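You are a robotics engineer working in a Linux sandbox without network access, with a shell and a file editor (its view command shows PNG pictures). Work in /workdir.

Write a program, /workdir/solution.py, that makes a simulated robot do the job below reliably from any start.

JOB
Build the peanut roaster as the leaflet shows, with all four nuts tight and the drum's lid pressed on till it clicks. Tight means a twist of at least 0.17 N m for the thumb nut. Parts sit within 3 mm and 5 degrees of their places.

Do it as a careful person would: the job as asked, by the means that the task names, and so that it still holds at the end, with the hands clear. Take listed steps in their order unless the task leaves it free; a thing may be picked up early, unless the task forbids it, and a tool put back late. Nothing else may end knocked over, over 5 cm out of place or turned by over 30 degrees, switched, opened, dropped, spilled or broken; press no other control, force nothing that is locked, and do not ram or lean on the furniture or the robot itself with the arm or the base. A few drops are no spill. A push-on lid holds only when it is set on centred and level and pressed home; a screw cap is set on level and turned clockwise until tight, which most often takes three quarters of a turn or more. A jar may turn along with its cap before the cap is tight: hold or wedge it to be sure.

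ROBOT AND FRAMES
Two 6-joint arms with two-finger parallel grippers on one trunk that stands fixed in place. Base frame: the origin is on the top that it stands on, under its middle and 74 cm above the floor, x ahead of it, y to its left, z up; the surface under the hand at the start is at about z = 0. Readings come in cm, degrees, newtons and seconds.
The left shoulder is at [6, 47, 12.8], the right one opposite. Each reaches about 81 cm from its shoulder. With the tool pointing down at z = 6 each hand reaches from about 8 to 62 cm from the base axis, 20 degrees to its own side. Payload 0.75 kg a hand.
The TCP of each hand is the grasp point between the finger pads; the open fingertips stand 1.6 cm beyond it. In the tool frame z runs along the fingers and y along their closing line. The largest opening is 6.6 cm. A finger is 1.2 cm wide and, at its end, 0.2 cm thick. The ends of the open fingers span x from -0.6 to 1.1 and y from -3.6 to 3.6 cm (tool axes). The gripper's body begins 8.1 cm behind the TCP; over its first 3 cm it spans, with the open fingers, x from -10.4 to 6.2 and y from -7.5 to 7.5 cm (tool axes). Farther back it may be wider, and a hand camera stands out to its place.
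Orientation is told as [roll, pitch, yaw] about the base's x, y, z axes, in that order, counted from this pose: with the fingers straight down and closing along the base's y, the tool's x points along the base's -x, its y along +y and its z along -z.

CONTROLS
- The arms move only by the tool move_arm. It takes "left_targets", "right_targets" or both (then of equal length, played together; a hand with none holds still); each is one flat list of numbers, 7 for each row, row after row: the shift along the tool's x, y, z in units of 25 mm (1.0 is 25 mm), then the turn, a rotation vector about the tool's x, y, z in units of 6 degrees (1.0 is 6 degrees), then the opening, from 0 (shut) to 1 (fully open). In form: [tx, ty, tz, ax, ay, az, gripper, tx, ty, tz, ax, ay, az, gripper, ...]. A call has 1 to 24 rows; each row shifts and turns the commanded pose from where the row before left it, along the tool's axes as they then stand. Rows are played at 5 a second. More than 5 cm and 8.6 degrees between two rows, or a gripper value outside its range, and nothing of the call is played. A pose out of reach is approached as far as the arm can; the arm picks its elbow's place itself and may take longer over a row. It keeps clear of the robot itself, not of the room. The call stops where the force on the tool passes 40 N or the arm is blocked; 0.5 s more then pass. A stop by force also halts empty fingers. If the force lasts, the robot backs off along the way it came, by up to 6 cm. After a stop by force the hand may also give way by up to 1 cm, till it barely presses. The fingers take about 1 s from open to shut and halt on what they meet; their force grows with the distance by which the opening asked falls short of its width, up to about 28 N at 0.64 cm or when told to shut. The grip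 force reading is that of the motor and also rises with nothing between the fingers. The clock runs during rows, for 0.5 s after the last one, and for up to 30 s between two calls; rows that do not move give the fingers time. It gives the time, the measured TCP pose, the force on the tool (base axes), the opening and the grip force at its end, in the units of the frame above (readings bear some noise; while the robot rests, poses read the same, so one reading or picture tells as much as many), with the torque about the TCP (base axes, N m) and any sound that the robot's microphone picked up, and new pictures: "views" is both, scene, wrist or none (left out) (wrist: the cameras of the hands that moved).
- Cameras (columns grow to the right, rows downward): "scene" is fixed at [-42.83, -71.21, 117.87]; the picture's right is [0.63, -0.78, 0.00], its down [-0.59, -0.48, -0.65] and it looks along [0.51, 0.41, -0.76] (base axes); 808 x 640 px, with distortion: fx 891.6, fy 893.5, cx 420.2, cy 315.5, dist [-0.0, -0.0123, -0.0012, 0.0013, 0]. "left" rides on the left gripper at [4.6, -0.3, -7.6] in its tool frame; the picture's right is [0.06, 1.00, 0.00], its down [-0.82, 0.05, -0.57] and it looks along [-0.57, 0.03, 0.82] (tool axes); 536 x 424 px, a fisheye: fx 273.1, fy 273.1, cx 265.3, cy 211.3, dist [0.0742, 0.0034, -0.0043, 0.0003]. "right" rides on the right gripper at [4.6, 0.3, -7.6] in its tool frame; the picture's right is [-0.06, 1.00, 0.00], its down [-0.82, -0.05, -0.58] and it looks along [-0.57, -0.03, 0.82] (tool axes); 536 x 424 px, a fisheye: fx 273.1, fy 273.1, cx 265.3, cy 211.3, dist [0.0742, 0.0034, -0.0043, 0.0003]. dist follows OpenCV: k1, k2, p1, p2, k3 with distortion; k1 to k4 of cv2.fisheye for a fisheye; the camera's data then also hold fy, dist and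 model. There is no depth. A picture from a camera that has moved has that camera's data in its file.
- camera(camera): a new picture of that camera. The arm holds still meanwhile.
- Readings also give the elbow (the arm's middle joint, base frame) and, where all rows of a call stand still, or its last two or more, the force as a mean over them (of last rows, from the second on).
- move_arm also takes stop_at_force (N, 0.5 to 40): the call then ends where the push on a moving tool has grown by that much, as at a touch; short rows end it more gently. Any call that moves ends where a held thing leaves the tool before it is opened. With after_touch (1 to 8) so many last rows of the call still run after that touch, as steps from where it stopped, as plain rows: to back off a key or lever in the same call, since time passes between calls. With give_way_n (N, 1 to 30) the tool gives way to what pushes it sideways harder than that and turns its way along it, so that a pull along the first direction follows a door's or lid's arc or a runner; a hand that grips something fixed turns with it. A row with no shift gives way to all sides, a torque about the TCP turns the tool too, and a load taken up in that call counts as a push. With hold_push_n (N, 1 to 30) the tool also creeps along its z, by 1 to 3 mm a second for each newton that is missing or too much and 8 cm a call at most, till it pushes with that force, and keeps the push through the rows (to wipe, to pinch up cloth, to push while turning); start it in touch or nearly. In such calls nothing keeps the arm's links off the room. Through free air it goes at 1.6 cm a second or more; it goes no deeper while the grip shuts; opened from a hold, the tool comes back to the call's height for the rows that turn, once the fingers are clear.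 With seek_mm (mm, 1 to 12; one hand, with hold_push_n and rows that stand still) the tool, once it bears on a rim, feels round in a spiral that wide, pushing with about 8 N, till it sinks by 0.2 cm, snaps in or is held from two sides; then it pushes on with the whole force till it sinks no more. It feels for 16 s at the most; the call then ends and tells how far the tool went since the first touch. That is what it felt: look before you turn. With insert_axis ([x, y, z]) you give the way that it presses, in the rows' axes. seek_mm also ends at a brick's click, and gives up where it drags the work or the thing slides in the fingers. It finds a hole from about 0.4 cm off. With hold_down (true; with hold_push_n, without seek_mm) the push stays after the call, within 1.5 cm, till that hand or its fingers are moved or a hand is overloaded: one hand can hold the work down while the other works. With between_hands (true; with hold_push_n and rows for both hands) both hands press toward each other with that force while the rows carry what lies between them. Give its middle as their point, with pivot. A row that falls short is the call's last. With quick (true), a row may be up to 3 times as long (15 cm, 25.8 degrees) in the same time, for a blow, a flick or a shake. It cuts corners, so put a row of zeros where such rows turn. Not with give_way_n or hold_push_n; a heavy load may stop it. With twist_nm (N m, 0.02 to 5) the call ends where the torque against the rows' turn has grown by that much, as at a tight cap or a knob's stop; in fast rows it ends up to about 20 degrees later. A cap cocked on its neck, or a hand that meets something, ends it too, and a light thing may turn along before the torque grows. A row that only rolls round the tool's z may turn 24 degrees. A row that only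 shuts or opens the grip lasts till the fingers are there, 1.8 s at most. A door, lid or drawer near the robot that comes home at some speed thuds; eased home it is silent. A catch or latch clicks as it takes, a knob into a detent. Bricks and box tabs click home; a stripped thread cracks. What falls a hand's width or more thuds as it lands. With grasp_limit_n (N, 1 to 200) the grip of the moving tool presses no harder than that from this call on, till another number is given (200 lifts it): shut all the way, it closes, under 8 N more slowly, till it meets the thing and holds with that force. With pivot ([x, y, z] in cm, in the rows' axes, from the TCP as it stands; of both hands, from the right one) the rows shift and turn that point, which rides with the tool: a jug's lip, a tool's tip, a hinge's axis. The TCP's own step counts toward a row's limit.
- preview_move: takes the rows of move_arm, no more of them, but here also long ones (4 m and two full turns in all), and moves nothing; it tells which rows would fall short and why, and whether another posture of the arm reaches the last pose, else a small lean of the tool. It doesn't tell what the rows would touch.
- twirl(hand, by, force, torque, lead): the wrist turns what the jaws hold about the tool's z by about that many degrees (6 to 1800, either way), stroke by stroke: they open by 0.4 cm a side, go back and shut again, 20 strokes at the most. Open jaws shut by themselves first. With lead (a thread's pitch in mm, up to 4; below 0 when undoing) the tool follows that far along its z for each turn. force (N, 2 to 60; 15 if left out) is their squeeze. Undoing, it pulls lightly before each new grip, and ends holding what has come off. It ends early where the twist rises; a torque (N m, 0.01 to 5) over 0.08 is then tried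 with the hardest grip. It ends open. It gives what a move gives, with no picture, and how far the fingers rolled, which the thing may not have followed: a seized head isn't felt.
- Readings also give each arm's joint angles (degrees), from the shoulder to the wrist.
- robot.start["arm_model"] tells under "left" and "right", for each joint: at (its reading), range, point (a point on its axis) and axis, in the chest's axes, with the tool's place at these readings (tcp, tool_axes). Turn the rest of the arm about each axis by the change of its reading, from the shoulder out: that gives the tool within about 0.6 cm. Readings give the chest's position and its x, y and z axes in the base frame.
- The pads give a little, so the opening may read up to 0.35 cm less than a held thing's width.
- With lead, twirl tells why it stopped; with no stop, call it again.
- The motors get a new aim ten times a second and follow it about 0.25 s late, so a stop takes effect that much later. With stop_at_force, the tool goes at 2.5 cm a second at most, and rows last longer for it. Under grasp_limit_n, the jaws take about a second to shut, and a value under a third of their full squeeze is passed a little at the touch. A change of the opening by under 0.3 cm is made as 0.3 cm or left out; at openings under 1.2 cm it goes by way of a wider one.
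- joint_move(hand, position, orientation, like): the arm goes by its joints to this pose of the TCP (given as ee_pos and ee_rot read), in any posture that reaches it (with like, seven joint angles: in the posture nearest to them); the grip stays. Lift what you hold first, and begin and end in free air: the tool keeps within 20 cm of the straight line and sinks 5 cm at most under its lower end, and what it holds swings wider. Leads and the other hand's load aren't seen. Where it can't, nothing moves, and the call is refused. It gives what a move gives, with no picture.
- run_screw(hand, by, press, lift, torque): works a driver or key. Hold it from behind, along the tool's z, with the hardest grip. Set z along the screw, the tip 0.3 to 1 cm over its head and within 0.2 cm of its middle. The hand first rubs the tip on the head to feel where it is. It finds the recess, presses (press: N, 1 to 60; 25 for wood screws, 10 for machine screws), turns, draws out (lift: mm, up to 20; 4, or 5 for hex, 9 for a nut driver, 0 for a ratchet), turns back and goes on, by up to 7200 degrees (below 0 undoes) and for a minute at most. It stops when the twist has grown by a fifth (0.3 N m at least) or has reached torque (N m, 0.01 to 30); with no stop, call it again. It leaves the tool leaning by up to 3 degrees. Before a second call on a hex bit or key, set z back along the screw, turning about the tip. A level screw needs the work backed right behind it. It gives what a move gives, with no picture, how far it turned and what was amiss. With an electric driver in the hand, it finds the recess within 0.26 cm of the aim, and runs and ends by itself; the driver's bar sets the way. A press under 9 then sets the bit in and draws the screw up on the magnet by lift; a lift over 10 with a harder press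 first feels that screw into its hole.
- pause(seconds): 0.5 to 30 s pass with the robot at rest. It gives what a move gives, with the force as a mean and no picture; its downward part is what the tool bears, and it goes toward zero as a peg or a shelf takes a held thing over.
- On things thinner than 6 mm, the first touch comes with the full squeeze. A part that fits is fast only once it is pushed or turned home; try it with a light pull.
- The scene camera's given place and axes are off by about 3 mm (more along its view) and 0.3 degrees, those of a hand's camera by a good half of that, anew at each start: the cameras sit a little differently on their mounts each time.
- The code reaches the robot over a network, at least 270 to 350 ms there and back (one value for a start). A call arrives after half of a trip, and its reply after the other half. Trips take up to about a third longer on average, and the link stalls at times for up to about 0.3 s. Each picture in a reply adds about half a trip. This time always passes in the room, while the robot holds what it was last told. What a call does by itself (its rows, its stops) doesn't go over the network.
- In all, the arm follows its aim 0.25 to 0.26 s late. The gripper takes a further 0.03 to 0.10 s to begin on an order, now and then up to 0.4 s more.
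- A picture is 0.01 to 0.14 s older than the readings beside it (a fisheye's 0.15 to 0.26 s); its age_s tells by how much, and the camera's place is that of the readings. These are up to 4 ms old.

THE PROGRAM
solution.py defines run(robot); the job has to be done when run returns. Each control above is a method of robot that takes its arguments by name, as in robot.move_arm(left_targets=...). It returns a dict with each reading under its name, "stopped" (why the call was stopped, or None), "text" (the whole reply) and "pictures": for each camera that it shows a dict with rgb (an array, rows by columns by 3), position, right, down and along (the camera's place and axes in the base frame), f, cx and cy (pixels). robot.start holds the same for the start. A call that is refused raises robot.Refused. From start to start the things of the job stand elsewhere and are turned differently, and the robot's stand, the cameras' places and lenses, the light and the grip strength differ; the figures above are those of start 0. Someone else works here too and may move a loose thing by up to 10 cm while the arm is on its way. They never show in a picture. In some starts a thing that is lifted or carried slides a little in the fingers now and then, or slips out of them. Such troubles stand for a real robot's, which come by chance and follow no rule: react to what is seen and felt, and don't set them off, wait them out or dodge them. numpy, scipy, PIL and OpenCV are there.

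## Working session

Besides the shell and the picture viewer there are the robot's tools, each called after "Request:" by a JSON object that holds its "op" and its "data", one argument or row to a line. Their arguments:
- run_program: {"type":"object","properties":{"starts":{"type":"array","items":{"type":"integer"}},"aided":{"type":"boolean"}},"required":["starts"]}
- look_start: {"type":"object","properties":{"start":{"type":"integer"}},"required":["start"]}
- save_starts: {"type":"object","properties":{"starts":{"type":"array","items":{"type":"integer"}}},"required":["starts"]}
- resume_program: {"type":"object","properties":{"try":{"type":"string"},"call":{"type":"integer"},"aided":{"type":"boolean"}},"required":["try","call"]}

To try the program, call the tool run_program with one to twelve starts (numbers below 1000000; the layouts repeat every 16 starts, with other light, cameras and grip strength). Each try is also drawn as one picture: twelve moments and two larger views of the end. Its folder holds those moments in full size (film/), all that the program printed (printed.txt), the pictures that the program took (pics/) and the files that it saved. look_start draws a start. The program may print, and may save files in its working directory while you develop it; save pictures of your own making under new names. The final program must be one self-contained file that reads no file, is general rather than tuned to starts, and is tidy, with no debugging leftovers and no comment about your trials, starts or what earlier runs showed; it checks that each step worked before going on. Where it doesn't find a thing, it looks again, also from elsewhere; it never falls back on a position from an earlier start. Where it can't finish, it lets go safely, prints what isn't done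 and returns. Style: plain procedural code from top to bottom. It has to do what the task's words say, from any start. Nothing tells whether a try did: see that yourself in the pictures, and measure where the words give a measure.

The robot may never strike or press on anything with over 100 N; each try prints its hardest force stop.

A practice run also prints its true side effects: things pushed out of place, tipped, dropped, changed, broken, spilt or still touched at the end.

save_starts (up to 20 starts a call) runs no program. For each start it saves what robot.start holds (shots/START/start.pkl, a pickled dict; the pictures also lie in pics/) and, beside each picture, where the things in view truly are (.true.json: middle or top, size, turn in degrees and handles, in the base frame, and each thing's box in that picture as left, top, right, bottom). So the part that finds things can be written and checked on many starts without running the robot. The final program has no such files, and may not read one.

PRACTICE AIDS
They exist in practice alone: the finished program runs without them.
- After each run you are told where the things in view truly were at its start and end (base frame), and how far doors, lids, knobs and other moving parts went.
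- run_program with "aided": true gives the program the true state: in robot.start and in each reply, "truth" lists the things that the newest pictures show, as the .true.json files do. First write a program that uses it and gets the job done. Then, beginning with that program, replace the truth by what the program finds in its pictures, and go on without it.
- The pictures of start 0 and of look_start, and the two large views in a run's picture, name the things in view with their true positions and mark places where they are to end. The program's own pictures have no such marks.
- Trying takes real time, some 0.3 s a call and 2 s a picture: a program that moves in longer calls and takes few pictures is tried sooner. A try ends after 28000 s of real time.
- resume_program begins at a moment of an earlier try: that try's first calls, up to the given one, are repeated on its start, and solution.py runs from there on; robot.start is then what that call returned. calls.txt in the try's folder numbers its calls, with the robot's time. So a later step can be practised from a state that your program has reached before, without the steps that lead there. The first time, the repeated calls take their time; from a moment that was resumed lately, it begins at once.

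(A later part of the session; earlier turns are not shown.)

```bash
cd /workdir && sed -n '/^\[482 /,/^\[520 /p' runs/020_start1/notes.txt | cut -c1-220; cat dev/calls.py; python dev/calls.py 020_start1 483 508 base
```

```text
[482 831s] base 0.58 [ 0.02  0.03 -0.01]
[482 831s]   cam left 0.55 4439 [-0.06 -0.    0.05 -0.1  -0.13 -0.09]
[482 831s]   cam right 0.50 4995 [-0.01  0.02 -0.02  0.02  0.18  0.09]
[482 831s] RESULT nut 0.59 394 [-0.02  0.02 -0.13  1.86 -0.72  0.03]
[487 841s] look nut merit 0.89 0.58 moved [ 0.04 -0.01  0.07  0.03  0.39 -0.07]
[487 841s] reach nut [-0.08  0.03  0.    0.29  0.13 -0.04] [0.0, 0.8, 2.0]
[501 893s] s7.58 [ 1.79 -0.12] 8.02 lead 1.00 Tz 0.15 w 1.96 0.40 [] [([29.8, 2.2], -94.0)] []
[506 900s] base 0.32 [ 0.68 -0.11 -0.47]
[507 900s] WIDE 0.53 [ 0.73 -0.89  0.   -0.    0.   -5.02]
[507 900s] TROUBLE the roaster has been moved
[507 900s] PICK nut right [36.29 -5.93  7.65] 0.47 final w 2.40
[509 905s] look nut merit 0.00 0.16 moved [-0.38 -0.76  0.03  1.41  0.2   0.13]
[509 905s] TROUBLE the nut was not where it had been seen
[516 915s] FOUND nut 0.88 [34.61 -7.15  7.5 ] tilt 3.68 
[518 915s] base 0.58 [ 0.   -0.03  0.04]
[518 915s]   cam left 0.60 703 [ 0.02  0.08  0.02 -0.04 -0.03 -0.  ]
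[518 915s]   cam right 0.54 6144 [ 0.01 -0.01  0.07 -0.08 -0.23  0.02]
[518 915s] RESULT nut 0.61 188 [ 0.06 -0.02 -0.07 -0.67  0.12  0.  ]
[523 933s] look nut merit 0.88 0.58 moved [ 0.03  0.    0.07 -0.08  0.35 -0.01]
[523 933s] reach nut [-0.12 -0.    0.03 -0.35 -0.03  0.2 ] [-0.1, 0.4, 1.6]
[542 1003s] s7.50 [ 1.94 -0.33] 7.76 lead 1.00 Tz 0.10 w 2.03 0.10 [] [([29.0, 1.6], -98.0)] []
[547 1010s] base 0.34 [ 0.75 -0.07 -1.12]
[548 1010s] WIDE 0.53 [ 0.69 -0.76  0.   -0.    0.   -4.55]
[548 1010s] TROUBLE the roaster has been moved
[548 1010s] PICK nut right [34.62 -7.05  7.57] 4.35 final w 2.40
[550 1015s] look nut merit 0.06 0.17 moved [ 0.92  0.54  0.02 -1.24  1.28 -0.01]
[550 1015s] TROUBLE the nut was not where it had been seen
[557 1024s] FOUND nut 0.87 [33.16 -8.09  7.27] tilt 3.16 
[559 1024s] base 0.57 [ 0.01  0.03 -0.04]
[559 1024s]   cam left 0.61 588 [ 0.02  0.05  0.01 -0.02 -0.04  0.01]
[559 1024s]   cam right 0.52 6282 [ 0.01  0.    0.07  0.04 -0.08  0.01]
[559 1024s] RESULT nut 0.60 186 [-0.01  0.18 -0.03 -0.51 -0.96  0.  ]
[564 1042s] look nut merit 0.86 0.57 moved [-0.06 -0.06  0.01 -0.3  -0.1   0.08]
[564 1042s] reach nut [ 0.08 -0.04  0.09 -0.24  0.1   0.11] [0.1, -0.1, 2.1]
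[570 1060s] STOPPED move_arm stopped in row 11 (right hand): the held thing left the tool; the commanded pose is now the measured one
[574 1068s] base 0.55 [ 0.02  0.05 -0.11]
[574 1068s]   cam left 0.59 573 [ 0.05  0.01  0.02 -0.03 -0.03  0.02]
[574 1068s]   cam right 0.49 3499 [-0.01 -0.03  0.11 -0.37 -0.07  0.03]
[574 1068s] NUT HEIGHT 7.17 0.58
[574 1068s] TROUBLE the right hand was stopped at a nut
[579 1076s] look nut merit 0.88 0.56 moved [-0.02  0.    0.1   0.56 -0.37 -0.09]
[579 1076s] reach nut [ 0.03 -0.06  0.19 -0.39  0.97 -0.07] [1.3, 0.8, 2.4]
[585 1096s] s7.17 [-0.22  0.05] 7.41 lead 0.76 Tz 0.10 w 2.20 7.10 [] [([28.9, 1.6], -98.0)] []
[602 1119s] base 0.29 [ 1.14  0.02 -0.88]
[603 1119s] WIDE 0.49 [ 0.92 -0.68  0.   -0.    0.   -4.84]
[603 1119s] TROUBLE the roaster has been moved
[603 1119s] PICK nut right [33.09 -8.13  7.27] 8.29 final w 2.40
[605 1124s] look nut merit 0.05 0.18 moved [-0.62 -0.54  0.02  0.24 -0.62  0.  ]
[605 1124s] TROUBLE the nut was not where it had been seen
[612 1134s] FOUND nut 0.90 [31.51 -9.35  7.08] tilt 1.27 
[612 1134s] PICK nut left [27.94 32.13  1.06] 6.64 stopover w 2.40
[614 1146s] look nut merit 0.86 0.49 moved [ 0.01  0.02 -0.02  0.32  1.61  0.08]
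[617 1151s] look nut merit 0.83 0.45 moved [-0.01  0.05 -0.    0.1   0.18  0.02]
[617 1151s] reach nut [-0.05 -0.08  0.03  0.32 -0.44  0.37] [0.1, -0.9, 2.9]
[618 1153s] shut nut 2.31 23.60
[622 1167s] held nut 0.58 351 grip change [-0.04  0.01 -0.02  0.11  0.45  0.  ] [0.34]
[625 1173s] PICK nut right [14.5  2.5  0. ] 0.44 final w 2.40
[628 1184s] look nut merit 0.76 0.48 moved [ 0.11 -0.05 -0.03 -1.24 -0.22  0.04]
[631 1188s] look nut merit 0.74 0.44 moved [ 0.01 -0.04  0.04  0.07 -0.13 -0.1 ]
[631 1188s] reach nut [ 0.   -0.12 -0.05 -0.04  0.1   0.01] [0.1, 0.7, 2.3]
[632 1190s] shut nut 2.27 23.70
[636 1200s] q [55.21 21.44 81.6   2.35 75.94 21.66]
[638 1200s] base 0.53 [-0.01 -0.06 -0.16]
[638 1200s]   cam right 0.45 4095 [-0.04  0.05 -0.03  0.57  0.27 -0.13]
[638 1200s]   cam left 0.54 5038 [-0.01 -0.01  0.01  0.07 -0.4   0.01]
[638 1200s] held nut 0.53 416 grip change [-0.05  0.03 -0.    0.19 -1.07 -0.  ] [0.33]
[638 1200s]   off [-0.08 -0.02  2.07  1.03  0.09 -0.  ]
[639 1204s]   near [-0.14 -0.05  1.14  0.18  0.05  0.42] [-0.23 -0.48 -0.16  0.21  0.09 -0.18]
[640 1206s]   slide None 0.15 -> [-0.13 -0.06  0.92 -0.08 -0.14  0.42] F [-4.0, -5.6, 13.4] aim-q [-0.21  0.71 -0.11  0.2   0.03 -0.16] dq [-0.01  0.3  -0.05  0.02  0.06 -0.02] 
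[641 1207s]   slide None 0.15 -> [-0.13 -0.04  0.76 -0.4  -0.45  0.41] F [-3.1, -5.4, 13.7] aim-q [-0.21  0.45  0.26  0.24 -0.34 -0.19] dq [ 0.    0.45 -0.38 -0.04  0.38  0.03] 
[642 1209s]   slide None 0.15 -> [-0.14  0.01  0.69 -0.5  -0.48  0.51] F [-1.5, -2.7, 16.5] aim-q [-0.17  0.63  0.45  0.21 -0.43 -0.04] dq [-0.04  0.2  -0.19  0.04  0.08 -0.15] 
[644 1209s] base 0.53 [ 0.01 -0.02 -0.12]
[644 1209s]   cam right 0.45 3754 [-0.04  0.07 -0.02  0.49  0.26  0.02]
[644 1209s]   cam left 0.53 5009 [-0.    0.02  0.    0.06 -0.4   0.13]
[644 1209s] held nut 0.54 423 grip change [ 0.09 -0.01 -0.29 -0.2   3.44 -0.  ] []
[644 1209s]   off [-0.08 -0.07  0.97 -3.88 -1.18 -0.  ]
[645 1212s]   slide [0.04 0.03 0.  ] 0.15 -> [-0.1  -0.06  0.83 -3.81 -1.37 -0.1 ] F [-2.6, -1.5, 16.6] aim-q [-0.26  0.96  0.42 -0.47 -0.31  0.16] dq [ 0.09  0.15  0.03 -0.19 -0.12  0.23] 
[647 1212s] base 0.53 [-0.01 -0.    0.  ]
[647 1212s]   cam right 0.46 3737 [-0.06  0.05 -0.04  0.51  0.26  0.02]
[647 1212s]   cam left 0.53 5022 [ 0.    0.02  0.01  0.06 -0.4   0.11]
[647 1212s] held nut 0.56 415 grip change [-0.   -0.02 -0.13 -0.01 -0.23 -0.  ] []
[647 1212s]   off [-0.06 -0.05  0.95 -3.59 -1.3  -0.  ]
[648 1215s]   slide [ 0.04  0.03 -0.  ] 0.08 -> [-0.06 -0.04  0.93 -3.59 -1.61 -0.01] F [-5.7, -6.3, 18.3] aim-q [-0.37  1.01  0.64 -0.56 -0.57  0.06] dq [ 0.11  0.16 -0.23 -0.25  0.26  0.18] 
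[650 1215s] base 0.53 [ 0.01  0.   -0.01]
[650 1215s]   cam right 0.45 3727 [-0.05  0.07 -0.03  0.48  0.28  0.03]
[650 1215s]   cam left 0.54 5023 [-0.01  0.02  0.01  0.03 -0.4   0.14]
[650 1215s] held nut 0.57 415 grip change [ 0.01  0.   -0.01 -0.13 -0.24  0.  ] []
[650 1215s]   off [-0.08 -0.05  0.95 -3.39 -1.42  0.  ]
[651 1218s]   slide [0.04 0.03 0.  ] 0.01 -> [-0.07 -0.04  0.93 -3.01 -1.94 -0.  ] F [-3.8, -2.3, 19.8] aim-q [-0.65  1.24  0.65 -0.3  -0.58 -0.28] dq [ 0.28  0.02 -0.01 -0.65  0.01  0.43] 
[653 1218s] base 0.52 [-0.    0.    0.03]
[653 1218s]   cam right 0.45 3704 [-0.05  0.08 -0.04  0.53  0.29 -0.01]
[653 1218s]   cam left 0.54 5022 [-0.    0.02  0.01  0.04 -0.41  0.12]
[653 1218s] held nut 0.54 422 grip change [ 0.    0.   -0.02 -0.17  0.37  0.  ] []
[653 1218s]   off [-0.07 -0.06  0.97 -3.41 -1.87  0.  ]
[654 1221s]   slide [0.04 0.03 0.  ] -0.06 -> [-0.06 -0.04  0.97 -3.38 -1.97 -0.  ] F [-5.7, -3.0, 21.6] aim-q [-0.67  1.33  0.72 -0.59 -0.63 -0.23] dq [ 0.02  0.05 -0.07 -0.1   0.05  0.04] 
[656 1221s] base 0.53 [-0.    0.   -0.01]
[656 1221s]   cam right 0.45 3704 [-0.05  0.07 -0.03  0.48  0.29  0.01]
[656 1221s]   cam left 0.54 5023 [-0.    0.02  0.01  0.04 -0.4   0.14]
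[656 1221s] held nut 0.54 429 grip change [ 0.01 -0.01 -0.02 -0.23  0.09  0.01] []
[656 1221s]   off [-0.06 -0.03  1.04 -3.52 -1.77  0.  ]
[657 1224s]   slide None -0.13 -> [-0.06 -0.02  1.03 -3.43 -1.75  0.1 ] F [-5.8, -3.6, 24.1] aim-q [-0.68  1.6   0.64 -0.55 -0.51 -0.15] dq [ 0.01 -0.05  0.08 -0.04 -0.12 -0.09] 
[659 1224s] base 0.53 [-0.    0.    0.03]
[659 1224s]   cam right 0.46 3699 [-0.06  0.07 -0.03  0.49  0.3   0.01]
[659 1224s]   cam left 0.53 5012 [-0.01  0.01  0.01  0.02 -0.39  0.12]
[659 1224s] held nut 0.54 430 grip change [ 0.01  0.    0.   -0.18  0.27  0.  ] []
[659 1224s]   off [-0.05 -0.04  0.99 -3.74 -1.64  0.  ]
[660 1227s]   slide [0.04 0.03 0.  ] -0.20 -> [-0.05 -0.04  0.99 -3.74 -1.64  0.  ] F [-5.5, -3.5, 24.0] aim-q [-0.68  1.58  0.64 -0.9  -0.51 -0.17] dq [0. 0. 0. 0. 0. 0.] 
[662 1227s] base 0.50 [ 0.03 -0.    0.03]
[662 1227s]   cam right 0.44 3730 [-0.05  0.07 -0.09  0.71  0.23  0.02]
[662 1227s]   cam left 0.54 5015 [-0.03  0.02  0.01  0.02 -0.43  0.1 ]
[662 1227s] held nut 0.53 435 grip change [-0.   -0.01 -0.02 -0.09 -0.13 -0.  ] []
[662 1227s]   off [-0.07 -0.03  1.   -3.64 -1.52 -0.  ]
[663 1230s]   slide None -0.27 -> [-0.04 -0.03  0.98 -3.32 -1.84  0.1 ] F [-4.2, -1.4, 26.4] aim-q [-0.86  1.75  0.48 -0.44 -0.38 -0.35] dq [ 0.18 -0.07  0.16 -0.46 -0.13  0.19] 
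[665 1230s] base 0.52 [-0.01 -0.   -0.07]
[665 1230s]   cam right 0.44 3707 [-0.05  0.06 -0.02  0.49  0.33  0.03]
[665 1230s]   cam left 0.54 5005 [-0.02  0.02  0.02  0.02 -0.41  0.16]
[665 1230s] held nut 0.53 434 grip change [-0.02  0.04  0.   -0.29  0.54  0.01] []
[665 1230s]   off [-0.06 -0.03  0.95 -3.92 -1.69 -0.  ]
[666 1233s]   slide [0.05 0.02 0.  ] -0.34 -> [-0.06 -0.02  0.95 -3.67 -2.15  0.29] F [-3.2, 0.7, 20.0] aim-q [-1.09  1.63  0.59 -0.83  0.26 -0.01] dq [ 0.23  0.08 -0.11 -0.52  0.12  0.06] 
[667 1235s] TROUBLE the nut did not go in
[671 1246s] q [56.45 20.31 84.41 -0.71 72.5  38.72]
[673 1246s] base 0.55 [-0.03  0.07  0.35]
[673 1246s]   cam right 0.43 4597 [-0.01  0.03  0.04  0.07  0.25 -0.04]
[673 1246s]   cam left 0.57 3739 [-0.02 -0.08  0.01  0.11 -0.08  0.08]
[673 1246s] held nut 0.56 435 grip change [ 0.04  0.02  0.04 -0.22  0.17  0.01] [0.38]
[673 1246s]   off [ 0.03 -0.19  2.04 -0.04  0.14  0.  ]
[674 1251s]   near [-0.01 -0.01  1.15  0.17  0.12 -0.15] [-0.08 -0.19 -0.26 -0.07  0.03  0.05]
[675 1253s]   slide None 0.15 -> [-0.04  0.01  0.97  0.11 -0.01 -0.15] F [-2.4, -1.0, 12.9] aim-q [-0.08  0.78 -0.17 -0.05  0.08  0.03] dq [ 0.    0.28 -0.09 -0.02 -0.05  0.01] 
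[676 1254s]   slide None 0.15 -> [-0.04  0.01  0.96 -0.06 -0.17 -0.07] F [-3.1, -5.4, 14.3] aim-q [-0.06  0.84  0.05 -0.11 -0.21  0.17] dq [-0.02  0.14 -0.22  0.06  0.29 -0.14] 
[677 1255s]   slide None 0.15 -> [-0.06  0.04  0.76 -0.09 -0.39 -0.08] F [-2.1, -2.4, 13.5] aim-q [-0.09  0.81  0.16 -0.01 -0.2   0.1 ] dq [ 0.03  0.32 -0.11 -0.1  -0.01  0.07] 
[678 1256s]   slide None 0.15 -> [-0.07  0.04  0.68 -0.19 -0.42 -0.08] F [-1.0, -1.3, 16.2] aim-q [-0.07  0.92  0.17 -0.08 -0.19  0.14] dq [-0.02  0.11 -0.02  0.07 -0.02 -0.04] 
[680 1256s] base 0.53 [ 0.02 -0.   -0.04]
[680 1256s]   cam right 0.41 4103 [-0.03  0.03  0.01  0.07  0.29  0.01]
[680 1256s]   cam left 0.56 3682 [-0.03 -0.09  0.01  0.08 -0.09  0.1 ]
[680 1256s] held nut 0.58 432 grip change [ 0.01 -0.01 -0.37 -0.3   3.06 -0.01] []
[680 1256s]   off [-0.07  0.01  1.03 -3.22 -0.92  0.  ]
[681 1259s]   slide None 0.15 -> [-0.09  0.01  0.77 -3.29 -1.04  0.  ] F [-1.8, -2.4, 15.7] aim-q [-0.09  1.1   0.07 -0.06  0.05  0.11] dq [ 0.02  0.27  0.1  -0.02 -0.23  0.03] 
[683 1259s] base 0.53 [-0.   -0.01 -0.01]
[683 1259s]   cam right 0.41 4044 [-0.02  0.02  0.02  0.09  0.28  0.02]
[683 1259s]   cam left 0.57 3672 [-0.03 -0.08  0.01  0.07 -0.09  0.11]
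[683 1259s] held nut 0.56 425 grip change [-0.04  0.03 -0.26 -0.11 -1.38 -0.01] []
[683 1259s]   off [-0.14  0.04  1.05 -1.98 -0.58 -0.  ]
[684 1263s]   slide [ 0.05 -0.01  0.  ] 0.08 -> [-0.15  0.04  1.03 -1.79 -0.84  0.08] F [-0.8, 1.0, 18.0] aim-q [-0.24  1.39  0.17 -0.12  0.67 -0.04] dq [ 0.15  0.09 -0.1  -0.31  0.12  0.15] 
[686 1263s] base 0.53 [-0.   -0.    0.02]
[686 1263s]   cam right 0.40 4030 [-0.01  0.03  0.02  0.06  0.27  0.02]
[686 1263s]   cam left 0.57 3671 [-0.03 -0.07  0.01  0.08 -0.07  0.1 ]
[686 1263s] held nut 0.54 423 grip change [ 0.01  0.   -0.03 -0.15  0.13  0.03] []
[686 1263s]   off [-0.14  0.02  1.06 -1.96 -0.72  0.  ]
[687 1266s]   slide [ 0.05 -0.01  0.  ] 0.01 -> [-0.14  0.02  1.06 -1.92 -0.82 -0.01] F [-0.4, 1.5, 17.8] aim-q [-0.27  1.54  0.23 -0.27  1.05 -0.1 ] dq [ 0.03  0.04 -0.06 -0.08  0.09  0.06] 
[689 1266s] base 0.53 [-0.   -0.01  0.04]
[689 1266s]   cam right 0.40 4020 [-0.01  0.02  0.02  0.05  0.26 -0.01]
[689 1266s]   cam left 0.57 3674 [-0.03 -0.07  0.01  0.07 -0.09  0.07]
[689 1266s] held nut 0.54 426 grip change [ 0.02  0.   -0.02 -0.1   0.42  0.02] []
[689 1266s]   off [-0.13 -0.    1.08 -2.35 -0.83 -0.  ]
[690 1269s]   slide [ 0.05  0.   -0.  ] -0.06 -> [-0.13 -0.01  1.06 -2.32 -1.24 -0.04] F [1.1, 3.7, 18.3] aim-q [-0.39  1.48  0.54 -0.31  1.04  0.15] dq [ 0.12  0.21 -0.3  -0.26  0.42  0.2 ] 
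[692 1269s] base 0.54 [-0.01  0.01  0.03]
[692 1269s]   cam right 0.41 3979 [-0.01  0.03  0.04  0.06  0.29 -0.05]
[692 1269s]   cam left 0.57 3670 [-0.   -0.07  0.01  0.08 -0.09  0.03]
[692 1269s] held nut 0.54 429 grip change [-0.02 -0.01 -0.02 -0.16  0.01  0.02] []
[692 1269s]   off [-0.11 -0.    1.09 -2.36 -1.08  0.  ]
[693 1272s]   slide [0.05 0.   0.  ] -0.13 -> [-0.12 -0.01  1.08 -2.27 -1.37 -0.03] F [2.5, 5.5, 18.0] aim-q [-0.51  1.66  0.73 -0.33  1.15  0.  ] dq [ 0.12  0.13 -0.19 -0.25  0.25  0.2 ] 
[695 1272s] base 0.53 [ 0.01  0.01 -0.02]
[695 1272s]   cam right 0.41 4002 [-0.02  0.03  0.02  0.07  0.26 -0.05]
[695 1272s]   cam left 0.56 3666 [-0.01 -0.08  0.01  0.08 -0.1   0.05]
[695 1272s] held nut 0.55 428 grip change [-0.01 -0.    0.01 -0.22 -0.07  0.03] []
[695 1272s]   off [-0.13  0.    1.07 -2.25 -1.14  0.  ]
[696 1275s]   slide [ 0.05 -0.   -0.  ] -0.20 -> [-0.12  0.01  1.05 -2.16 -1.42 -0.02] F [2.0, 7.5, 18.6] aim-q [-0.61  1.74  0.88 -0.35  1.35 -0.17] dq [ 0.09  0.12 -0.15 -0.25  0.22  0.17] 
[698 1275s] base 0.53 [ 0.01 -0.   -0.01]
[698 1275s]   cam right 0.42 4038 [-0.01  0.02  0.02  0.    0.32 -0.07]
[698 1275s]   cam left 0.57 3665 [-0.02 -0.08  0.01  0.09 -0.1   0.06]
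[698 1275s] held nut 0.56 432 grip change [ 0.03 -0.01 -0.04 -0.09  0.72  0.01] []
[698 1275s]   off [-0.11 -0.01  1.08 -2.88 -1.52 -0.  ]
[699 1278s]   slide [0.05 0.   0.  ] -0.27 -> [-0.1  -0.02  1.06 -2.84 -1.93 -0.04] F [2.4, 7.2, 20.3] aim-q [-0.72  1.74  1.18 -0.37  1.27 -0.14] dq [ 0.12  0.22 -0.31 -0.26  0.42  0.19] 
[701 1278s] base 0.53 [ 0.01 -0.01 -0.01]
[701 1278s]   cam right 0.41 4009 [-0.    0.02  0.01  0.03  0.27 -0.  ]
[701 1278s]   cam left 0.56 3672 [-0.02 -0.08  0.    0.09 -0.1   0.07]
[701 1278s] held nut 0.56 430 grip change [ 0.01  0.01  0.01 -0.21 -0.    0.03] []
[701 1278s]   off [-0.11 -0.02  1.09 -2.89 -1.73 -0.  ]
[702 1282s]   slide [ 0.05  0.01 -0.  ] -0.34 -> [-0.11 -0.03  1.07 -2.95 -2.16 -0.14] F [1.6, 7.8, 22.0] aim-q [-0.81  1.79  1.58 -0.51  1.06 -0.32] dq [ 0.09  0.27 -0.39 -0.19  0.54  0.24] 
[703 1284s] TROUBLE the nut did not go in
[706 1288s] q [57.67 19.96 86.39 -3.8  69.49 40.48]
[708 1288s] base 0.52 [ 0.13 -0.16 -0.78]
[708 1288s]   cam right 0.40 4484 [ 0.01  0.04  0.07  0.05  0.22 -0.19]
[708 1288s]   cam left 0.57 3804 [ 0.01 -0.11  0.01  0.03 -0.07 -0.15]
[708 1288s] held nut 0.50 417 grip change [ 0.05  0.06  0.09  0.13 -2.04 -0.02] [0.35]
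[708 1288s]   off [-0.35  0.28  2.03  2.02  0.75 -0.  ]
[709 1293s]   near [-0.14 -0.03  1.77  0.49  0.58 -0.21] [-0.25  0.43 -0.06  0.18 -0.18 -0.21]
[710 1295s]   slide None 0.15 -> [-0.14 -0.02  1.75  0.32  0.42 -0.13] F [-7.2, -10.8, 23.9] aim-q [-0.22  1.98  0.17  0.12 -0.46 -0.06] dq [-0.03  0.17 -0.24  0.06  0.28 -0.15] 
[711 1296s]   slide None 0.15 -> [-0.15 -0.02  1.75  0.36  0.33 -0.13] F [-5.2, -8.3, 25.0] aim-q [-0.26  2.22  0.26  0.2  -0.56 -0.13] dq [ 0.04  0.06 -0.09 -0.08  0.1   0.07] 
[712 1297s]   slide None 0.15 -> [-0.16 -0.01  1.75  0.36  0.33 -0.14] F [-6.3, -8.9, 28.7] aim-q [-0.26  2.4   0.3   0.2  -0.57 -0.13] dq [-0.    0.03 -0.04  0.    0.01 -0.  ] 
[713 1298s]   slide None 0.15 -> [-0.17  0.    1.75  0.35  0.33 -0.04] F [-6.1, -9.9, 29.8] aim-q [-0.25  2.56  0.34  0.2  -0.58 -0.02] dq [-0.01  0.02 -0.04  0.01  0.01 -0.11] 
[714 1299s]   slide None 0.15 -> [-0.18  0.01  1.75  0.35  0.33 -0.04] F [-8.2, -13.8, 28.9] aim-q [-0.25  2.7   0.38  0.2  -0.59 -0.01] dq [-0.    0.03 -0.04  0.    0.01 -0.  ] 
[715 1302s] TROUBLE the nut did not go in
[718 1311s] q [ 54.66  19.04  87.64   5.74  68.88 -84.41]
[720 1311s] base 0.52 [ 0.08 -0.01 -0.24]
[720 1311s]   cam right 0.43 2156 [-0.1  -0.01 -0.03 -0.18  0.35 -0.13]
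[720 1311s]   cam left 0.50 3591 [ 0.01  0.    0.01  0.06 -0.44 -0.08]
[720 1311s] held nut 0.50 458 grip change [-0.   -0.04  0.06  0.13  0.16 -0.  ] [0.33]
[720 1311s]   off [ 0.1   0.06  2.07  0.05 -0.08 -0.  ]
[721 1316s]   near [ 0.02 -0.02  1.77  0.09 -0.19 -0.28] [-0.03  0.2   0.17  0.21 -0.71 -0.45]
[722 1319s]   slide None 0.15 -> [ 0.04 -0.01  1.76  0.25 -0.34 -0.29] F [-6.3, -9.4, 26.0] aim-q [ 0.01  2.26 -0.02  0.12 -0.42 -0.37] dq [-0.04 -0.1   0.19  0.09 -0.29 -0.07] 
[723 1320s]   slide None 0.15 -> [ 0.05 -0.02  1.76  0.25 -0.34 -0.29] F [-6.7, -9.4, 29.3] aim-q [ 0.02  2.29 -0.    0.11 -0.42 -0.36] dq [-0.01  0.01 -0.02  0.    0.01 -0.01] 
[724 1321s]   slide None 0.15 -> [ 0.05 -0.02  1.76  0.25 -0.34 -0.29] F [-5.5, -10.0, 30.8] aim-q [ 0.02  2.45 -0.    0.11 -0.42 -0.36] dq [0. 0. 0. 0. 0. 0.] 
[725 1322s]   slide None 0.15 -> [ 0.06 -0.01  1.76  0.18 -0.48 -0.4 ] F [-7.5, -11.0, 28.0] aim-q [-0.03  2.63 -0.05  0.25 -0.3  -0.56] dq [ 0.05 -0.04  0.05 -0.13 -0.12  0.19] 
[726 1323s]   slide None 0.15 -> [ 0.06 -0.01  1.76  0.18 -0.47 -0.3 ] F [-7.0, -10.2, 29.1] aim-q [-0.03  2.74 -0.04  0.24 -0.32 -0.45] dq [-0.    0.01 -0.01  0.01  0.01 -0.11] 
[727 1325s] TROUBLE the nut did not go in
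[731 1340s] q [57.35 20.04 86.12 -2.62 71.24 41.14]
[733 1340s] base 0.53 [-0.1   0.01  0.18]
[733 1340s]   cam right 0.41 4230 [ 0.    0.02  0.02 -0.09  0.24 -0.09]
[733 1340s]   cam left 0.53 4476 [-0.06  0.02  0.08  0.15  0.02 -0.07]
[733 1340s] held nut 0.51 454 grip change [-0.1   0.05  0.02  0.18 -4.95 -0.01] [0.33]
[733 1340s]   off [ 0.12 -0.06  1.92  4.99  1.03  0.  ]
[734 1344s] q [55.87 22.6  81.96  1.15 76.21 38.1 ]
[736 1344s] base 0.53 [-0.01 -0.01 -0.03]
[736 1344s]   cam right 0.43 4305 [-0.01  0.01  0.01  0.04  0.31 -0.19]
[736 1344s]   cam left 0.54 4474 [-0.05  0.03  0.07  0.16  0.03 -0.05]
[736 1344s] held nut 0.53 456 grip change [-0.05 -0.01 -0.    0.15 -0.52  0.  ] []
[736 1344s]   off [-0.03 -0.07  1.96  0.61  0.07  0.  ]
[737 1349s]   near [-0.06  0.11  1.59  0.27  0.39  0.11] [-0.21  0.41 -0.27  0.21  0.12 -0.18]
[738 1351s]   slide None 0.15 -> [-0.1   0.15  1.58 -0.02  0.61 -0.  ] F [-2.6, -3.9, 20.1] aim-q [-0.04  1.79 -0.13 -0.16  0.1  -0.02] dq [-0.18  0.1  -0.14  0.37  0.01 -0.17] 
[739 1352s]   slide None 0.15 -> [-0.11  0.15  1.55 -0.08  0.48 -0.01] F [-5.0, -8.0, 22.8] aim-q [-0.05  1.91  0.01 -0.14 -0.05 -0.04] dq [ 0.01  0.13 -0.14 -0.02  0.15  0.02] 
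[740 1353s]   slide None 0.15 -> [-0.11  0.15  1.55 -0.08  0.48  0.09] F [-4.5, -4.8, 23.4] aim-q [-0.05  2.14  0.02 -0.13 -0.06  0.06] dq [ 0.   0.  -0.  -0.   0.  -0.1] 
[741 1354s]   slide None 0.15 -> [-0.11  0.15  1.55 -0.08  0.48  0.09] F [-4.1, -6.3, 25.0] aim-q [-0.05  2.29  0.02 -0.13 -0.06  0.06] dq [0. 0. 0. 0. 0. 0.] 
[742 1355s]   slide None 0.15 -> [-0.12  0.16  1.55 -0.25  0.32  0.18] F [-7.1, -10.2, 25.9] aim-q [-0.03  2.27  0.29 -0.17 -0.38  0.18] dq [-0.02  0.18 -0.28  0.04  0.33 -0.12] 
[743 1357s] TROUBLE the nut did not go in
[743 1357s] TROUBLE there is no place to put the nut down
[743 1357s] TROUBLE there is no place to put the nut down
[743 1357s] TROUBLE there is no place to put the nut down
[743 1357s] TROUBLE there is no place to put the nut down
[743 1357s] TROUBLE there is no place to put the nut down
[743 1357s] TROUBLE there is no place to put the nut down
[743 1357s] TROUBLE there is no place to put the nut down
[743 1357s] TROUBLE there is no place to put the nut down
[743 1357s] TROUBLE there is no place to put the nut down
[743 1357s] TROUBLE there is no place to put the nut down
import pickle,sys,numpy as np,re
np.set_printoptions(suppress=True,linewidth=220,precision=2)
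L=pickle.load(open(f'/workdir/runs/{sys.argv[1]}/log.pkl','rb'));a,b=int(sys.argv[2]),int(sys.argv[3]);key=sys.argv[4] if len(sys.argv)>4 else None
for i,(n,kw,r) in enumerate(L['calls']):
    if a<=i+1<=b:
        hs=[h for h in('left','right') if h+'_targets' in kw or kw.get('hand')==h]
        extra=[l for l in r.get('text','').split('\n') if not re.match(r'(left|right)_|time|chest|(left|right) joints allow',l)]
        print(i+1,n,r.get('time'),{k:(v if 'targets' not in k else len(v)//7) for k,v in kw.items() if k!='views'},extra if n!='camera' else '',r.get('refused',''))
        for h in hs:
            if h+'_ee_pos' in r: print('    ',h,r[h+'_ee_pos'],r[h+'_ee_rot'],'F',r[h+'_ft_force'],'T',r[h+'_ft_torque'],'w',r[h+'_grip_width'],r[h+'_finger_force'],r[h+'_joint angles'])
        if key and n!='camera':
            for t in r.get('truth') or []:
                if key in t['name']: print('      ',{k:v for k,v in t.items() if k not in('size','box')})
483 move_arm 835.6 {'left_targets': 10} ['stops so far: 2, the hardest at 50 N'] 
     left [33.36, 42.43, 23.89] [-0.8, -1.0, -9.9] F [2.9, -0.7, 0.3] T [-0.09, -0.12, -0.02] w 6.61 0.1 [8.9, -16.1, 0.0, 105.0, 0.8, 90.2, -1.0]
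       {'name': 'roaster base', 'centre': [30.7, 2.9, 4.1], 'yaw': -89.0, 'tilt': 0, 'foot_top_z': [0.0, 8.2]}
484 move_arm 837.3 {'right_targets': 4} ['stops so far: 2, the hardest at 50 N'] 
     right [36.65, -5.3, 14.2] [2.7, 0.9, 3.2] F [-3.2, -5.7, -1.6] T [0.03, -0.08, -0.01] w 3.33 0.2 [52.8, 32.8, 0.0, 58.5, 2.4, 87.3, 49.4]
       {'name': 'roaster base', 'centre': [30.7, 2.9, 4.1], 'yaw': -89.0, 'tilt': 0, 'foot_top_z': [0.0, 8.2]}
485 move_arm 839.1 {'right_targets': 5} ['stops so far: 2, the hardest at 50 N'] 
     right [36.46, -5.43, 12.55] [2.4, 1.3, 2.5] F [1.0, 1.6, 1.6] T [-0.14, 0.04, 0.01] w 3.33 0.0 [52.8, 32.8, 0.0, 61.5, 2.6, 84.7, 50.0]
       {'name': 'roaster base', 'centre': [30.7, 2.9, 4.1], 'yaw': -89.0, 'tilt': 0, 'foot_top_z': [0.0, 8.2]}
486 move_arm 841.0 {'right_targets': 5} ['stops so far: 2, the hardest at 50 N'] 
     right [36.6, -5.41, 9.95] [2.5, 0.9, 2.8] F [0.0, 0.8, 2.0] T [-0.09, 0.11, -0.01] w 3.33 0.1 [52.8, 33.5, 0.0, 65.4, 2.4, 79.8, 49.5]
       {'name': 'roaster base', 'centre': [30.7, 2.9, 4.1], 'yaw': -89.0, 'tilt': 0, 'foot_top_z': [0.0, 8.2]}
487 camera None {'camera': 'right'}  
488 move_arm 842.9 {'right_targets': 2} ['stops so far: 2, the hardest at 50 N'] 
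     right [36.63, -5.46, 9.78] [1.0, 2.2, -41.3] F [-0.1, 0.4, 0.3] T [-0.03, 0.03, -0.02] w 3.33 0.0 [52.8, 33.6, 0.0, 65.5, 2.2, 79.7, 93.7]
       {'name': 'roaster base', 'centre': [30.7, 2.9, 4.1], 'yaw': -89.0, 'tilt': 0, 'foot_top_z': [0.0, 8.2]}
489 move_arm 846.6 {'right_targets': 11} ['stops so far: 2, the hardest at 50 N'] 
     right [36.27, -5.32, 9.41] [0.9, 2.3, -40.9] F [-1.2, -0.8, -0.7] T [-0.05, 0.07, 0.06] w 2.2 5.4 [53.1, 33.6, 0.0, 66.2, 2.3, 79.1, 93.6]
       {'name': 'roaster base', 'centre': [30.7, 2.9, 4.1], 'yaw': -89.0, 'tilt': 0, 'foot_top_z': [0.0, 8.2]}
490 move_arm 850.9 {'right_targets': 11} ['stops so far: 2, the hardest at 50 N'] 
     right [36.25, -5.32, 9.29] [0.8, 2.4, -41.0] F [0.9, 1.6, 0.0] T [0.01, 0.05, 0.07] w 2.2 7.1 [53.1, 33.7, 0.0, 66.2, 2.4, 79.1, 93.6]
       {'name': 'roaster base', 'centre': [30.7, 2.9, 4.1], 'yaw': -89.0, 'tilt': 0, 'foot_top_z': [0.0, 8.2]}
491 move_arm 854.7 {'right_targets': 11} ['stops so far: 2, the hardest at 50 N'] 
     right [35.98, -5.12, 9.36] [0.8, 2.7, -40.4] F [2.4, 5.9, -1.0] T [-0.04, 0.12, 0.04] w 2.2 5.9 [53.4, 33.7, 0.0, 66.1, 2.7, 79.2, 93.3]
       {'name': 'roaster base', 'centre': [30.7, 2.9, 4.1], 'yaw': -89.0, 'tilt': 0, 'foot_top_z': [0.0, 8.2]}
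492 move_arm 859.1 {'right_targets': 11} ['stops so far: 2, the hardest at 50 N'] 
     right [36.13, -5.22, 9.43] [0.7, 2.7, -40.8] F [3.2, 7.6, -0.7] T [0.08, 0.1, 0.07] w 2.2 7.3 [53.2, 33.7, 0.0, 65.9, 2.7, 79.4, 93.5]
       {'name': 'roaster base', 'centre': [30.7, 2.9, 4.1], 'yaw': -89.0, 'tilt': 0, 'foot_top_z': [0.0, 8.2]}
493 move_arm 862.9 {'right_targets': 11} ['stops so far: 2, the hardest at 50 N'] 
     right [36.2, -5.29, 9.42] [0.7, 2.7, -40.4] F [1.3, 6.9, 0.7] T [0.03, 0.11, 0.01] w 2.2 7.0 [53.0, 33.7, 0.0, 65.9, 2.7, 79.5, 92.9]
       {'name': 'roaster base', 'centre': [30.7, 2.9, 4.1], 'yaw': -89.0, 'tilt': 0, 'foot_top_z': [0.0, 8.2]}
494 move_arm 866.8 {'right_targets': 11} ['stops so far: 2, the hardest at 50 N'] 
     right [36.2, -5.27, 9.49] [0.7, 2.6, -40.0] F [1.2, 6.4, 0.3] T [-0.02, 0.04, 0.07] w 2.2 7.1 [53.1, 33.7, 0.0, 65.8, 2.7, 79.6, 92.6]
       {'name': 'roaster base', 'centre': [30.7, 2.9, 4.1], 'yaw': -89.0, 'tilt': 0, 'foot_top_z': [0.0, 8.2]}
495 move_arm 870.3 {'right_targets': 11} ['stops so far: 2, the hardest at 50 N'] 
     right [37.64, -6.79, 9.31] [-0.1, 1.9, -41.7] F [2.7, 0.4, 0.3] T [0.06, 0.07, 0.02] w 2.06 0.7 [51.1, 33.7, 0.0, 66.2, 1.9, 80.1, 92.4]
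       {'name': 'roaster base', 'centre': [29.8, 2.2, 4.1], 'yaw': -94.0, 'tilt': 0, 'foot_top_z': [0.0, 8.2]}
496 move_arm 873.9 {'right_targets': 11} ['stops so far: 2, the hardest at 50 N'] 
     right [37.69, -6.68, 9.43] [0.2, 1.8, -41.9] F [4.2, 1.1, 0.8] T [0.03, 0.01, 0.09] w 2.06 0.2 [51.1, 33.7, 0.0, 65.9, 1.8, 80.1, 92.7]
       {'name': 'roaster base', 'centre': [29.8, 2.2, 4.1], 'yaw': -94.0, 'tilt': 0, 'foot_top_z': [0.0, 8.2]}
497 move_arm 877.8 {'right_targets': 11} ['stops so far: 2, the hardest at 50 N'] 
     right [37.63, -6.66, 9.51] [0.1, 1.8, -42.2] F [3.3, 1.7, 1.2] T [0.09, -0.01, 0.06] w 2.03 0.3 [51.2, 33.7, 0.0, 65.8, 1.9, 80.2, 93.0]
       {'name': 'roaster base', 'centre': [29.8, 2.2, 4.1], 'yaw': -94.0, 'tilt': 0, 'foot_top_z': [0.0, 8.2]}
498 move_arm 881.5 {'right_targets': 11} ['stops so far: 2, the hardest at 50 N'] 
     right [37.62, -6.65, 9.5] [0.1, 1.7, -41.9] F [4.5, 1.5, 1.7] T [-0.01, 0.01, 0.1] w 1.99 1.3 [51.2, 33.7, 0.0, 65.8, 1.7, 80.2, 92.8]
       {'name': 'roaster base', 'centre': [29.8, 2.2, 4.1], 'yaw': -94.0, 'tilt': 0, 'foot_top_z': [0.0, 8.2]}
499 move_arm 885.4 {'right_targets': 11} ['stops so far: 2, the hardest at 50 N'] 
     right [37.63, -6.66, 9.51] [0.1, 1.6, -42.2] F [4.6, 0.5, 3.2] T [-0.13, 0.1, 0.08] w 2.03 0.5 [51.3, 33.7, 0.0, 65.8, 1.6, 80.3, 93.2]
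       {'name': 'roaster base', 'centre': [29.8, 2.2, 4.1], 'yaw': -94.0, 'tilt': 0, 'foot_top_z': [0.0, 8.2]}
500 move_arm 889.2 {'right_targets': 11} ['stops so far: 2, the hardest at 50 N'] 
     right [37.62, -6.67, 9.52] [0.1, 1.5, -42.1] F [3.6, -1.3, 1.4] T [0.01, 0.05, 0.1] w 2.06 0.6 [51.3, 33.7, 0.0, 65.8, 1.6, 80.3, 93.1]
       {'name': 'roaster base', 'centre': [29.8, 2.2, 4.1], 'yaw': -94.0, 'tilt': 0, 'foot_top_z': [0.0, 8.2]}
501 move_arm 893.1 {'right_targets': 11} ['stops so far: 2, the hardest at 50 N'] 
     right [37.7, -6.55, 9.61] [0.4, 1.6, -42.4] F [2.5, -4.2, 0.8] T [0.07, -0.09, 0.15] w 1.96 0.4 [51.3, 33.7, 0.0, 65.6, 1.6, 80.1, 93.4]
       {'name': 'roaster base', 'centre': [29.8, 2.2, 4.1], 'yaw': -94.0, 'tilt': 0, 'foot_top_z': [0.0, 8.2]}
502 move_arm 896.3 {'right_targets': 7} ['stops so far: 2, the hardest at 50 N'] 
     right [36.54, -5.29, 9.72] [2.3, -1.0, 42.7] F [1.9, 2.1, 1.1] T [0.09, -0.08, 0.0] w 0.0 18.2 [53.0, 33.7, 0.0, 65.4, 2.1, 79.6, 9.9]
       {'name': 'roaster base', 'centre': [29.8, 2.2, 4.1], 'yaw': -94.0, 'tilt': 0, 'foot_top_z': [0.0, 8.2]}
503 move_arm 897.9 {'right_targets': 1} ['stops so far: 2, the hardest at 50 N'] 
     right [36.37, -5.32, 9.72] [2.1, -0.6, 43.1] F [1.1, 2.1, 0.0] T [0.05, -0.09, 0.02] w 3.29 0.1 [53.1, 33.7, 0.0, 65.4, 2.0, 79.9, 9.7]
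       {'name': 'roaster base', 'centre': [29.8, 2.2, 4.1], 'yaw': -94.0, 'tilt': 0, 'foot_top_z': [0.0, 8.2]}
504 move_arm 899.7 {'right_targets': 5} ['stops so far: 2, the hardest at 50 N'] 
     right [36.42, -5.35, 15.36] [2.0, -0.6, 43.2] F [1.1, 1.6, -2.3] T [0.12, 0.01, 0.0] w 3.29 0.1 [53.1, 32.8, 0.0, 56.1, 1.9, 90.1, 9.9]
       {'name': 'roaster base', 'centre': [29.8, 2.2, 4.1], 'yaw': -94.0, 'tilt': 0, 'foot_top_z': [0.0, 8.2]}
505 camera None {'camera': 'left'}  
506 camera None {'camera': 'right'}  
507 camera None {'camera': 'scene'}  
508 move_arm 904.9 {'right_targets': 1} ['stops so far: 2, the hardest at 50 N'] 
     right [36.37, -5.09, 16.15] [0.3, -1.0, 47.7] F [-4.1, -6.6, -2.0] T [0.12, -0.04, -0.01] w 6.61 0.0 [54.0, 33.3, 0.0, 53.8, 0.2, 91.9, 6.3]
       {'name': 'roaster base', 'centre': [29.8, 2.2, 4.1], 'yaw': -94.0, 'tilt': 0, 'foot_top_z': [0.0, 8.2]}
```

```bash
cd /workdir && sed -n '/^def screw_down/,/^def state/p' /tmp/src_ctx6/k_build.py; grep -hE '\] (s[0-9]\.|t[0-9])' runs/019_start*/notes.txt runs/017_start*/notes.txt | cut -c1-120 | head -50
```

```text
def screw_down(hand, nut):
    """Run the nut down by quarter turns with a light grip, then draw it tight in small steps with a firm one."""
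    height, turned = nut["seat"][2, 3], 45
    work_wrist(hand, [(22.5 * ROLL, NUT_OPEN)] * 2)
    while height > NUT_DOWN + 0.9 * PITCH and twist_now(hand) < 0.15:
        work_wrist(hand, new_grip(hand, 90, height + 2.0, NUT_LIGHT) + [(22.5 * ROLL, NUT_LIGHT)] * 4)
        height -= PITCH / 4
    state(hand, nut, "s%.2f" % nut["seat"][2, 3])
    for _ in range(16):
        work_wrist(hand, new_grip(hand, turned + 40, NUT_DOWN + 2.0, 0))
        turned, twist = -40, 0
        if width_now(hand) < 1.8:
            raise Trouble("the fingers missed the nut")
        while turned < (30 if twist < 0.15 else 44):
            step = 15 if twist < 0.1 else 7 if twist < 0.2 else 4
            work_wrist(hand, [(step * ROLL, 0)])
            turned, twist = turned + step, twist_now(hand)
            if twist > 0.1: state(hand, nut, "t%d,%d" % (_, turned))
            if twist > TIGHT:
                return
    raise Trouble("the nut does not get tight")


def state(hand, nut, tag):
[406 784s] s7.62 [ 0.14 -0.06] 7.65 lead 0.42 Tz 0.01 w 2.22 10.20 [] [([31.5, -2.0], -90.0)] []
[423 808s] t2,12 [ 0.19 -0.03] 7.52 lead 1.14 Tz 0.14 w 2.13 27.90 [] [([31.5, -2.0], -90.0)] []
[424 809s] t2,19 [ 0.19 -0.04] 7.53 lead 1.75 Tz 0.23 w 2.13 28.10 [] [([31.5, -2.0], -90.0)] []
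[425 810s] t2,23 [ 0.2  -0.04] 7.54 lead 2.08 Tz 0.27 w 2.13 27.90 [] [([31.5, -2.0], -90.0)] []
[426 811s] t2,27 [ 0.21 -0.05] 7.53 lead 2.40 Tz 0.31 w 2.13 28.60 [] [([31.5, -2.0], -90.0)] []
[485 949s] s7.41 [0.04 0.05] 7.64 lead 1.03 Tz 0.05 w 2.19 7.40 [(7.3, 117.0)] [([31.5, -2.0], -90.0)] []
[562 1056s] t12,5 [-0.27  0.04] 7.40 lead 1.08 Tz 0.13 w 2.16 27.80 [(7.0, -76.0)] [([31.5, -2.0], -90.0)] []
[563 1057s] t12,12 [-0.3   0.06] 7.40 lead 1.35 Tz 0.13 w 2.13 29.10 [(7.0, -80.0)] [([31.5, -2.0], -90.0)] []
[564 1058s] t12,19 [-0.33  0.06] 7.40 lead 1.93 Tz 0.25 w 2.13 27.80 [(7.0, -83.0)] [([31.5, -2.0], -90.0)] []
[565 1060s] t12,23 [-0.34  0.08] 7.40 lead 1.77 Tz 0.22 w 2.13 28.20 [(7.0, -85.0)] [([31.5, -2.0], -90.0)] []
[566 1060s] t12,27 [-0.37  0.09] 7.40 lead 2.23 Tz 0.30 w 2.13 27.90 [(7.0, -86.0)] [([31.5, -2.0], -90.0)] []
[567 1062s] t12,31 [-0.41  0.11] 7.39 lead 2.37 Tz 0.33 w 2.16 28.30 [(7.0, -87.0)] [([31.5, -2.0], -90.0)] []
[30 217s] t8 [-0.03 -0.01] 7.54 lead 0.30 Tz 0.03 w 2.13 28.20 [(7.1, 153.0)] [([31.5, -2.0], -90.0)] []
[31 218s] t20 [-0.03 -0.  ] 7.54 lead 0.41 Tz 0.05 w 2.13 27.30 [(7.1, 140.0)] [([31.5, -2.0], -90.0)] []
[32 219s] t32 [-0.02  0.  ] 7.54 lead 0.33 Tz -0.01 w 2.13 27.80 [(7.1, 128.0)] [([31.5, -2.0], -90.0)] []
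[37 226s] t8 [ 0.06 -0.01] 7.52 lead 0.37 Tz 0.01 w 2.28 27.70 [(7.1, 80.0)] [([31.5, -2.0], -90.0)] []
[38 227s] t20 [ 0.06 -0.01] 7.52 lead 0.77 Tz 0.03 w 2.28 27.60 [(7.1, 69.0)] [([31.5, -2.0], -90.0)] []
[39 229s] t32 [0.06 0.  ] 7.52 lead 0.48 Tz 0.03 w 2.28 27.90 [(7.1, 57.0)] [([31.5, -2.0], -90.0)] []
[44 236s] t8 [ 0.01 -0.02] 7.53 lead 0.27 Tz 0.01 w 2.13 28.70 [(7.1, 13.0)] [([31.5, -2.0], -90.0)] []
[45 237s] t20 [ 0.   -0.01] 7.53 lead 0.41 Tz 0.08 w 2.13 27.60 [(7.1, 1.0)] [([31.5, -2.0], -90.0)] []
[46 238s] t32 [ 0.01 -0.01] 7.53 lead 0.41 Tz 0.07 w 2.13 28.40 [(7.1, -11.0)] [([31.5, -2.0], -90.0)] []
[51 245s] t8 [ 0.06 -0.04] 7.40 lead 0.65 Tz 0.07 w 2.28 28.10 [(7.1, -58.0)] [([31.5, -2.0], -90.0)] []
[52 246s] t20 [ 0.05 -0.03] 7.40 lead 0.75 Tz 0.03 w 2.28 28.10 [(7.1, -70.0)] [([31.5, -2.0], -90.0)] []
[53 247s] t32 [ 0.06 -0.02] 7.42 lead 0.36 Tz 0.06 w 2.28 28.10 [(7.1, -82.0)] [([31.5, -2.0], -90.0)] []
[58 254s] t8 [ 0.05 -0.03] 7.51 lead 0.32 Tz 0.00 w 2.22 27.60 [(7.1, -129.0)] [([31.5, -2.0], -90.0)] []
[59 255s] t20 [ 0.04 -0.02] 7.51 lead 0.58 Tz 0.03 w 2.22 27.60 [(7.1, -140.0)] [([31.5, -2.0], -90.0)] []
[60 256s] t32 [ 0.02 -0.01] 7.50 lead 0.45 Tz 0.03 w 2.16 27.90 [(7.1, -148.0)] [([31.5, -2.0], -90.0)] []
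[65 264s] t8 [ 0.05 -0.03] 7.51 lead 0.73 Tz 0.02 w 2.28 28.10 [(7.0, 165.0)] [([31.5, -2.0], -90.0)] []
[66 265s] t20 [ 0.04 -0.02] 7.51 lead 0.66 Tz 0.04 w 2.28 28.20 [(7.0, 153.0)] [([31.5, -2.0], -90.0)] []
[67 266s] t32 [ 0.05 -0.01] 7.51 lead 0.56 Tz 0.07 w 2.28 28.30 [(7.0, 141.0)] [([31.5, -2.0], -90.0)] []
[72 273s] t8 [ 0.06 -0.04] 7.46 lead 0.61 Tz 0.03 w 2.25 28.10 [(7.0, 94.0)] [([31.5, -2.0], -90.0)] []
[73 274s] t20 [ 0.06 -0.03] 7.45 lead 0.44 Tz 0.03 w 2.25 28.00 [(7.0, 82.0)] [([31.5, -2.0], -90.0)] []
[74 275s] t32 [ 0.05 -0.01] 7.45 lead 0.65 Tz 0.01 w 2.22 28.10 [(7.0, 71.0)] [([31.5, -2.0], -90.0)] []
[79 283s] t8 [ 0.08 -0.04] 7.41 lead 1.40 Tz 0.21 w 2.22 28.30 [(7.0, 24.0)] [([31.5, -2.0], -90.0)] []
[80 284s] t12 [ 0.08 -0.04] 7.41 lead 1.57 Tz 0.26 w 2.22 27.70 [(7.0, 20.0)] [([31.5, -2.0], -90.0)] []
[81 285s] t16 [ 0.08 -0.04] 7.41 lead 2.17 Tz 0.31 w 2.22 27.80 [(7.0, 17.0)] [([31.5, -2.0], -90.0)] []
[100 309s] t0 [-0.23 -0.05] 7.49 lead 1.55 Tz 0.19 w 2.22 28.70 [(7.0, 5.0)] [([31.5, -2.0], -90.0)] []
[101 310s] t7 [-0.36 -0.09] 7.48 lead 1.30 Tz 0.14 w 2.13 28.20 [(7.0, 5.0)] [([31.5, -2.0], -90.0)] []
[102 311s] t14 [-0.46 -0.1 ] 7.47 lead 2.50 Tz 0.32 w 2.10 27.70 [(7.0, 5.0)] [([31.5, -2.0], -90.0)] []
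[103 312s] t18 [-0.52 -0.08] 7.47 lead 2.43 Tz 0.34 w 2.10 28.50 [(7.0, 5.0)] [([31.5, -2.0], -90.0)] []
[104 313s] t22 [-0.52 -0.06] 7.46 lead 1.33 Tz 0.16 w 2.04 28.10 [(7.0, 5.0)] [([31.6, -2.0], -90.0)] []
[105 314s] t29 [-0.49 -0.03] 7.47 lead 2.12 Tz 0.29 w 1.98 28.40 [(7.0, 4.0)] [([31.6, -2.0], -91.0)] []
[106 315s] t33 [-0.46 -0.05] 7.48 lead 1.39 Tz 0.15 w 1.98 28.10 [(7.0, 4.0)] [([31.6, -2.0], -91.0)] []
[107 316s] t40 [-0.53 -0.13] 7.43 lead 2.18 Tz 0.28 w 1.86 28.00 [(7.0, 4.0)] [([31.6, -2.0], -91.0)] []
[108 317s] t44 [-0.53 -0.13] 7.43 lead 5.53 Tz 0.86 w 1.86 28.30 [(7.0, 4.0)] [([31.6, -2.1], -91.0)] []
```

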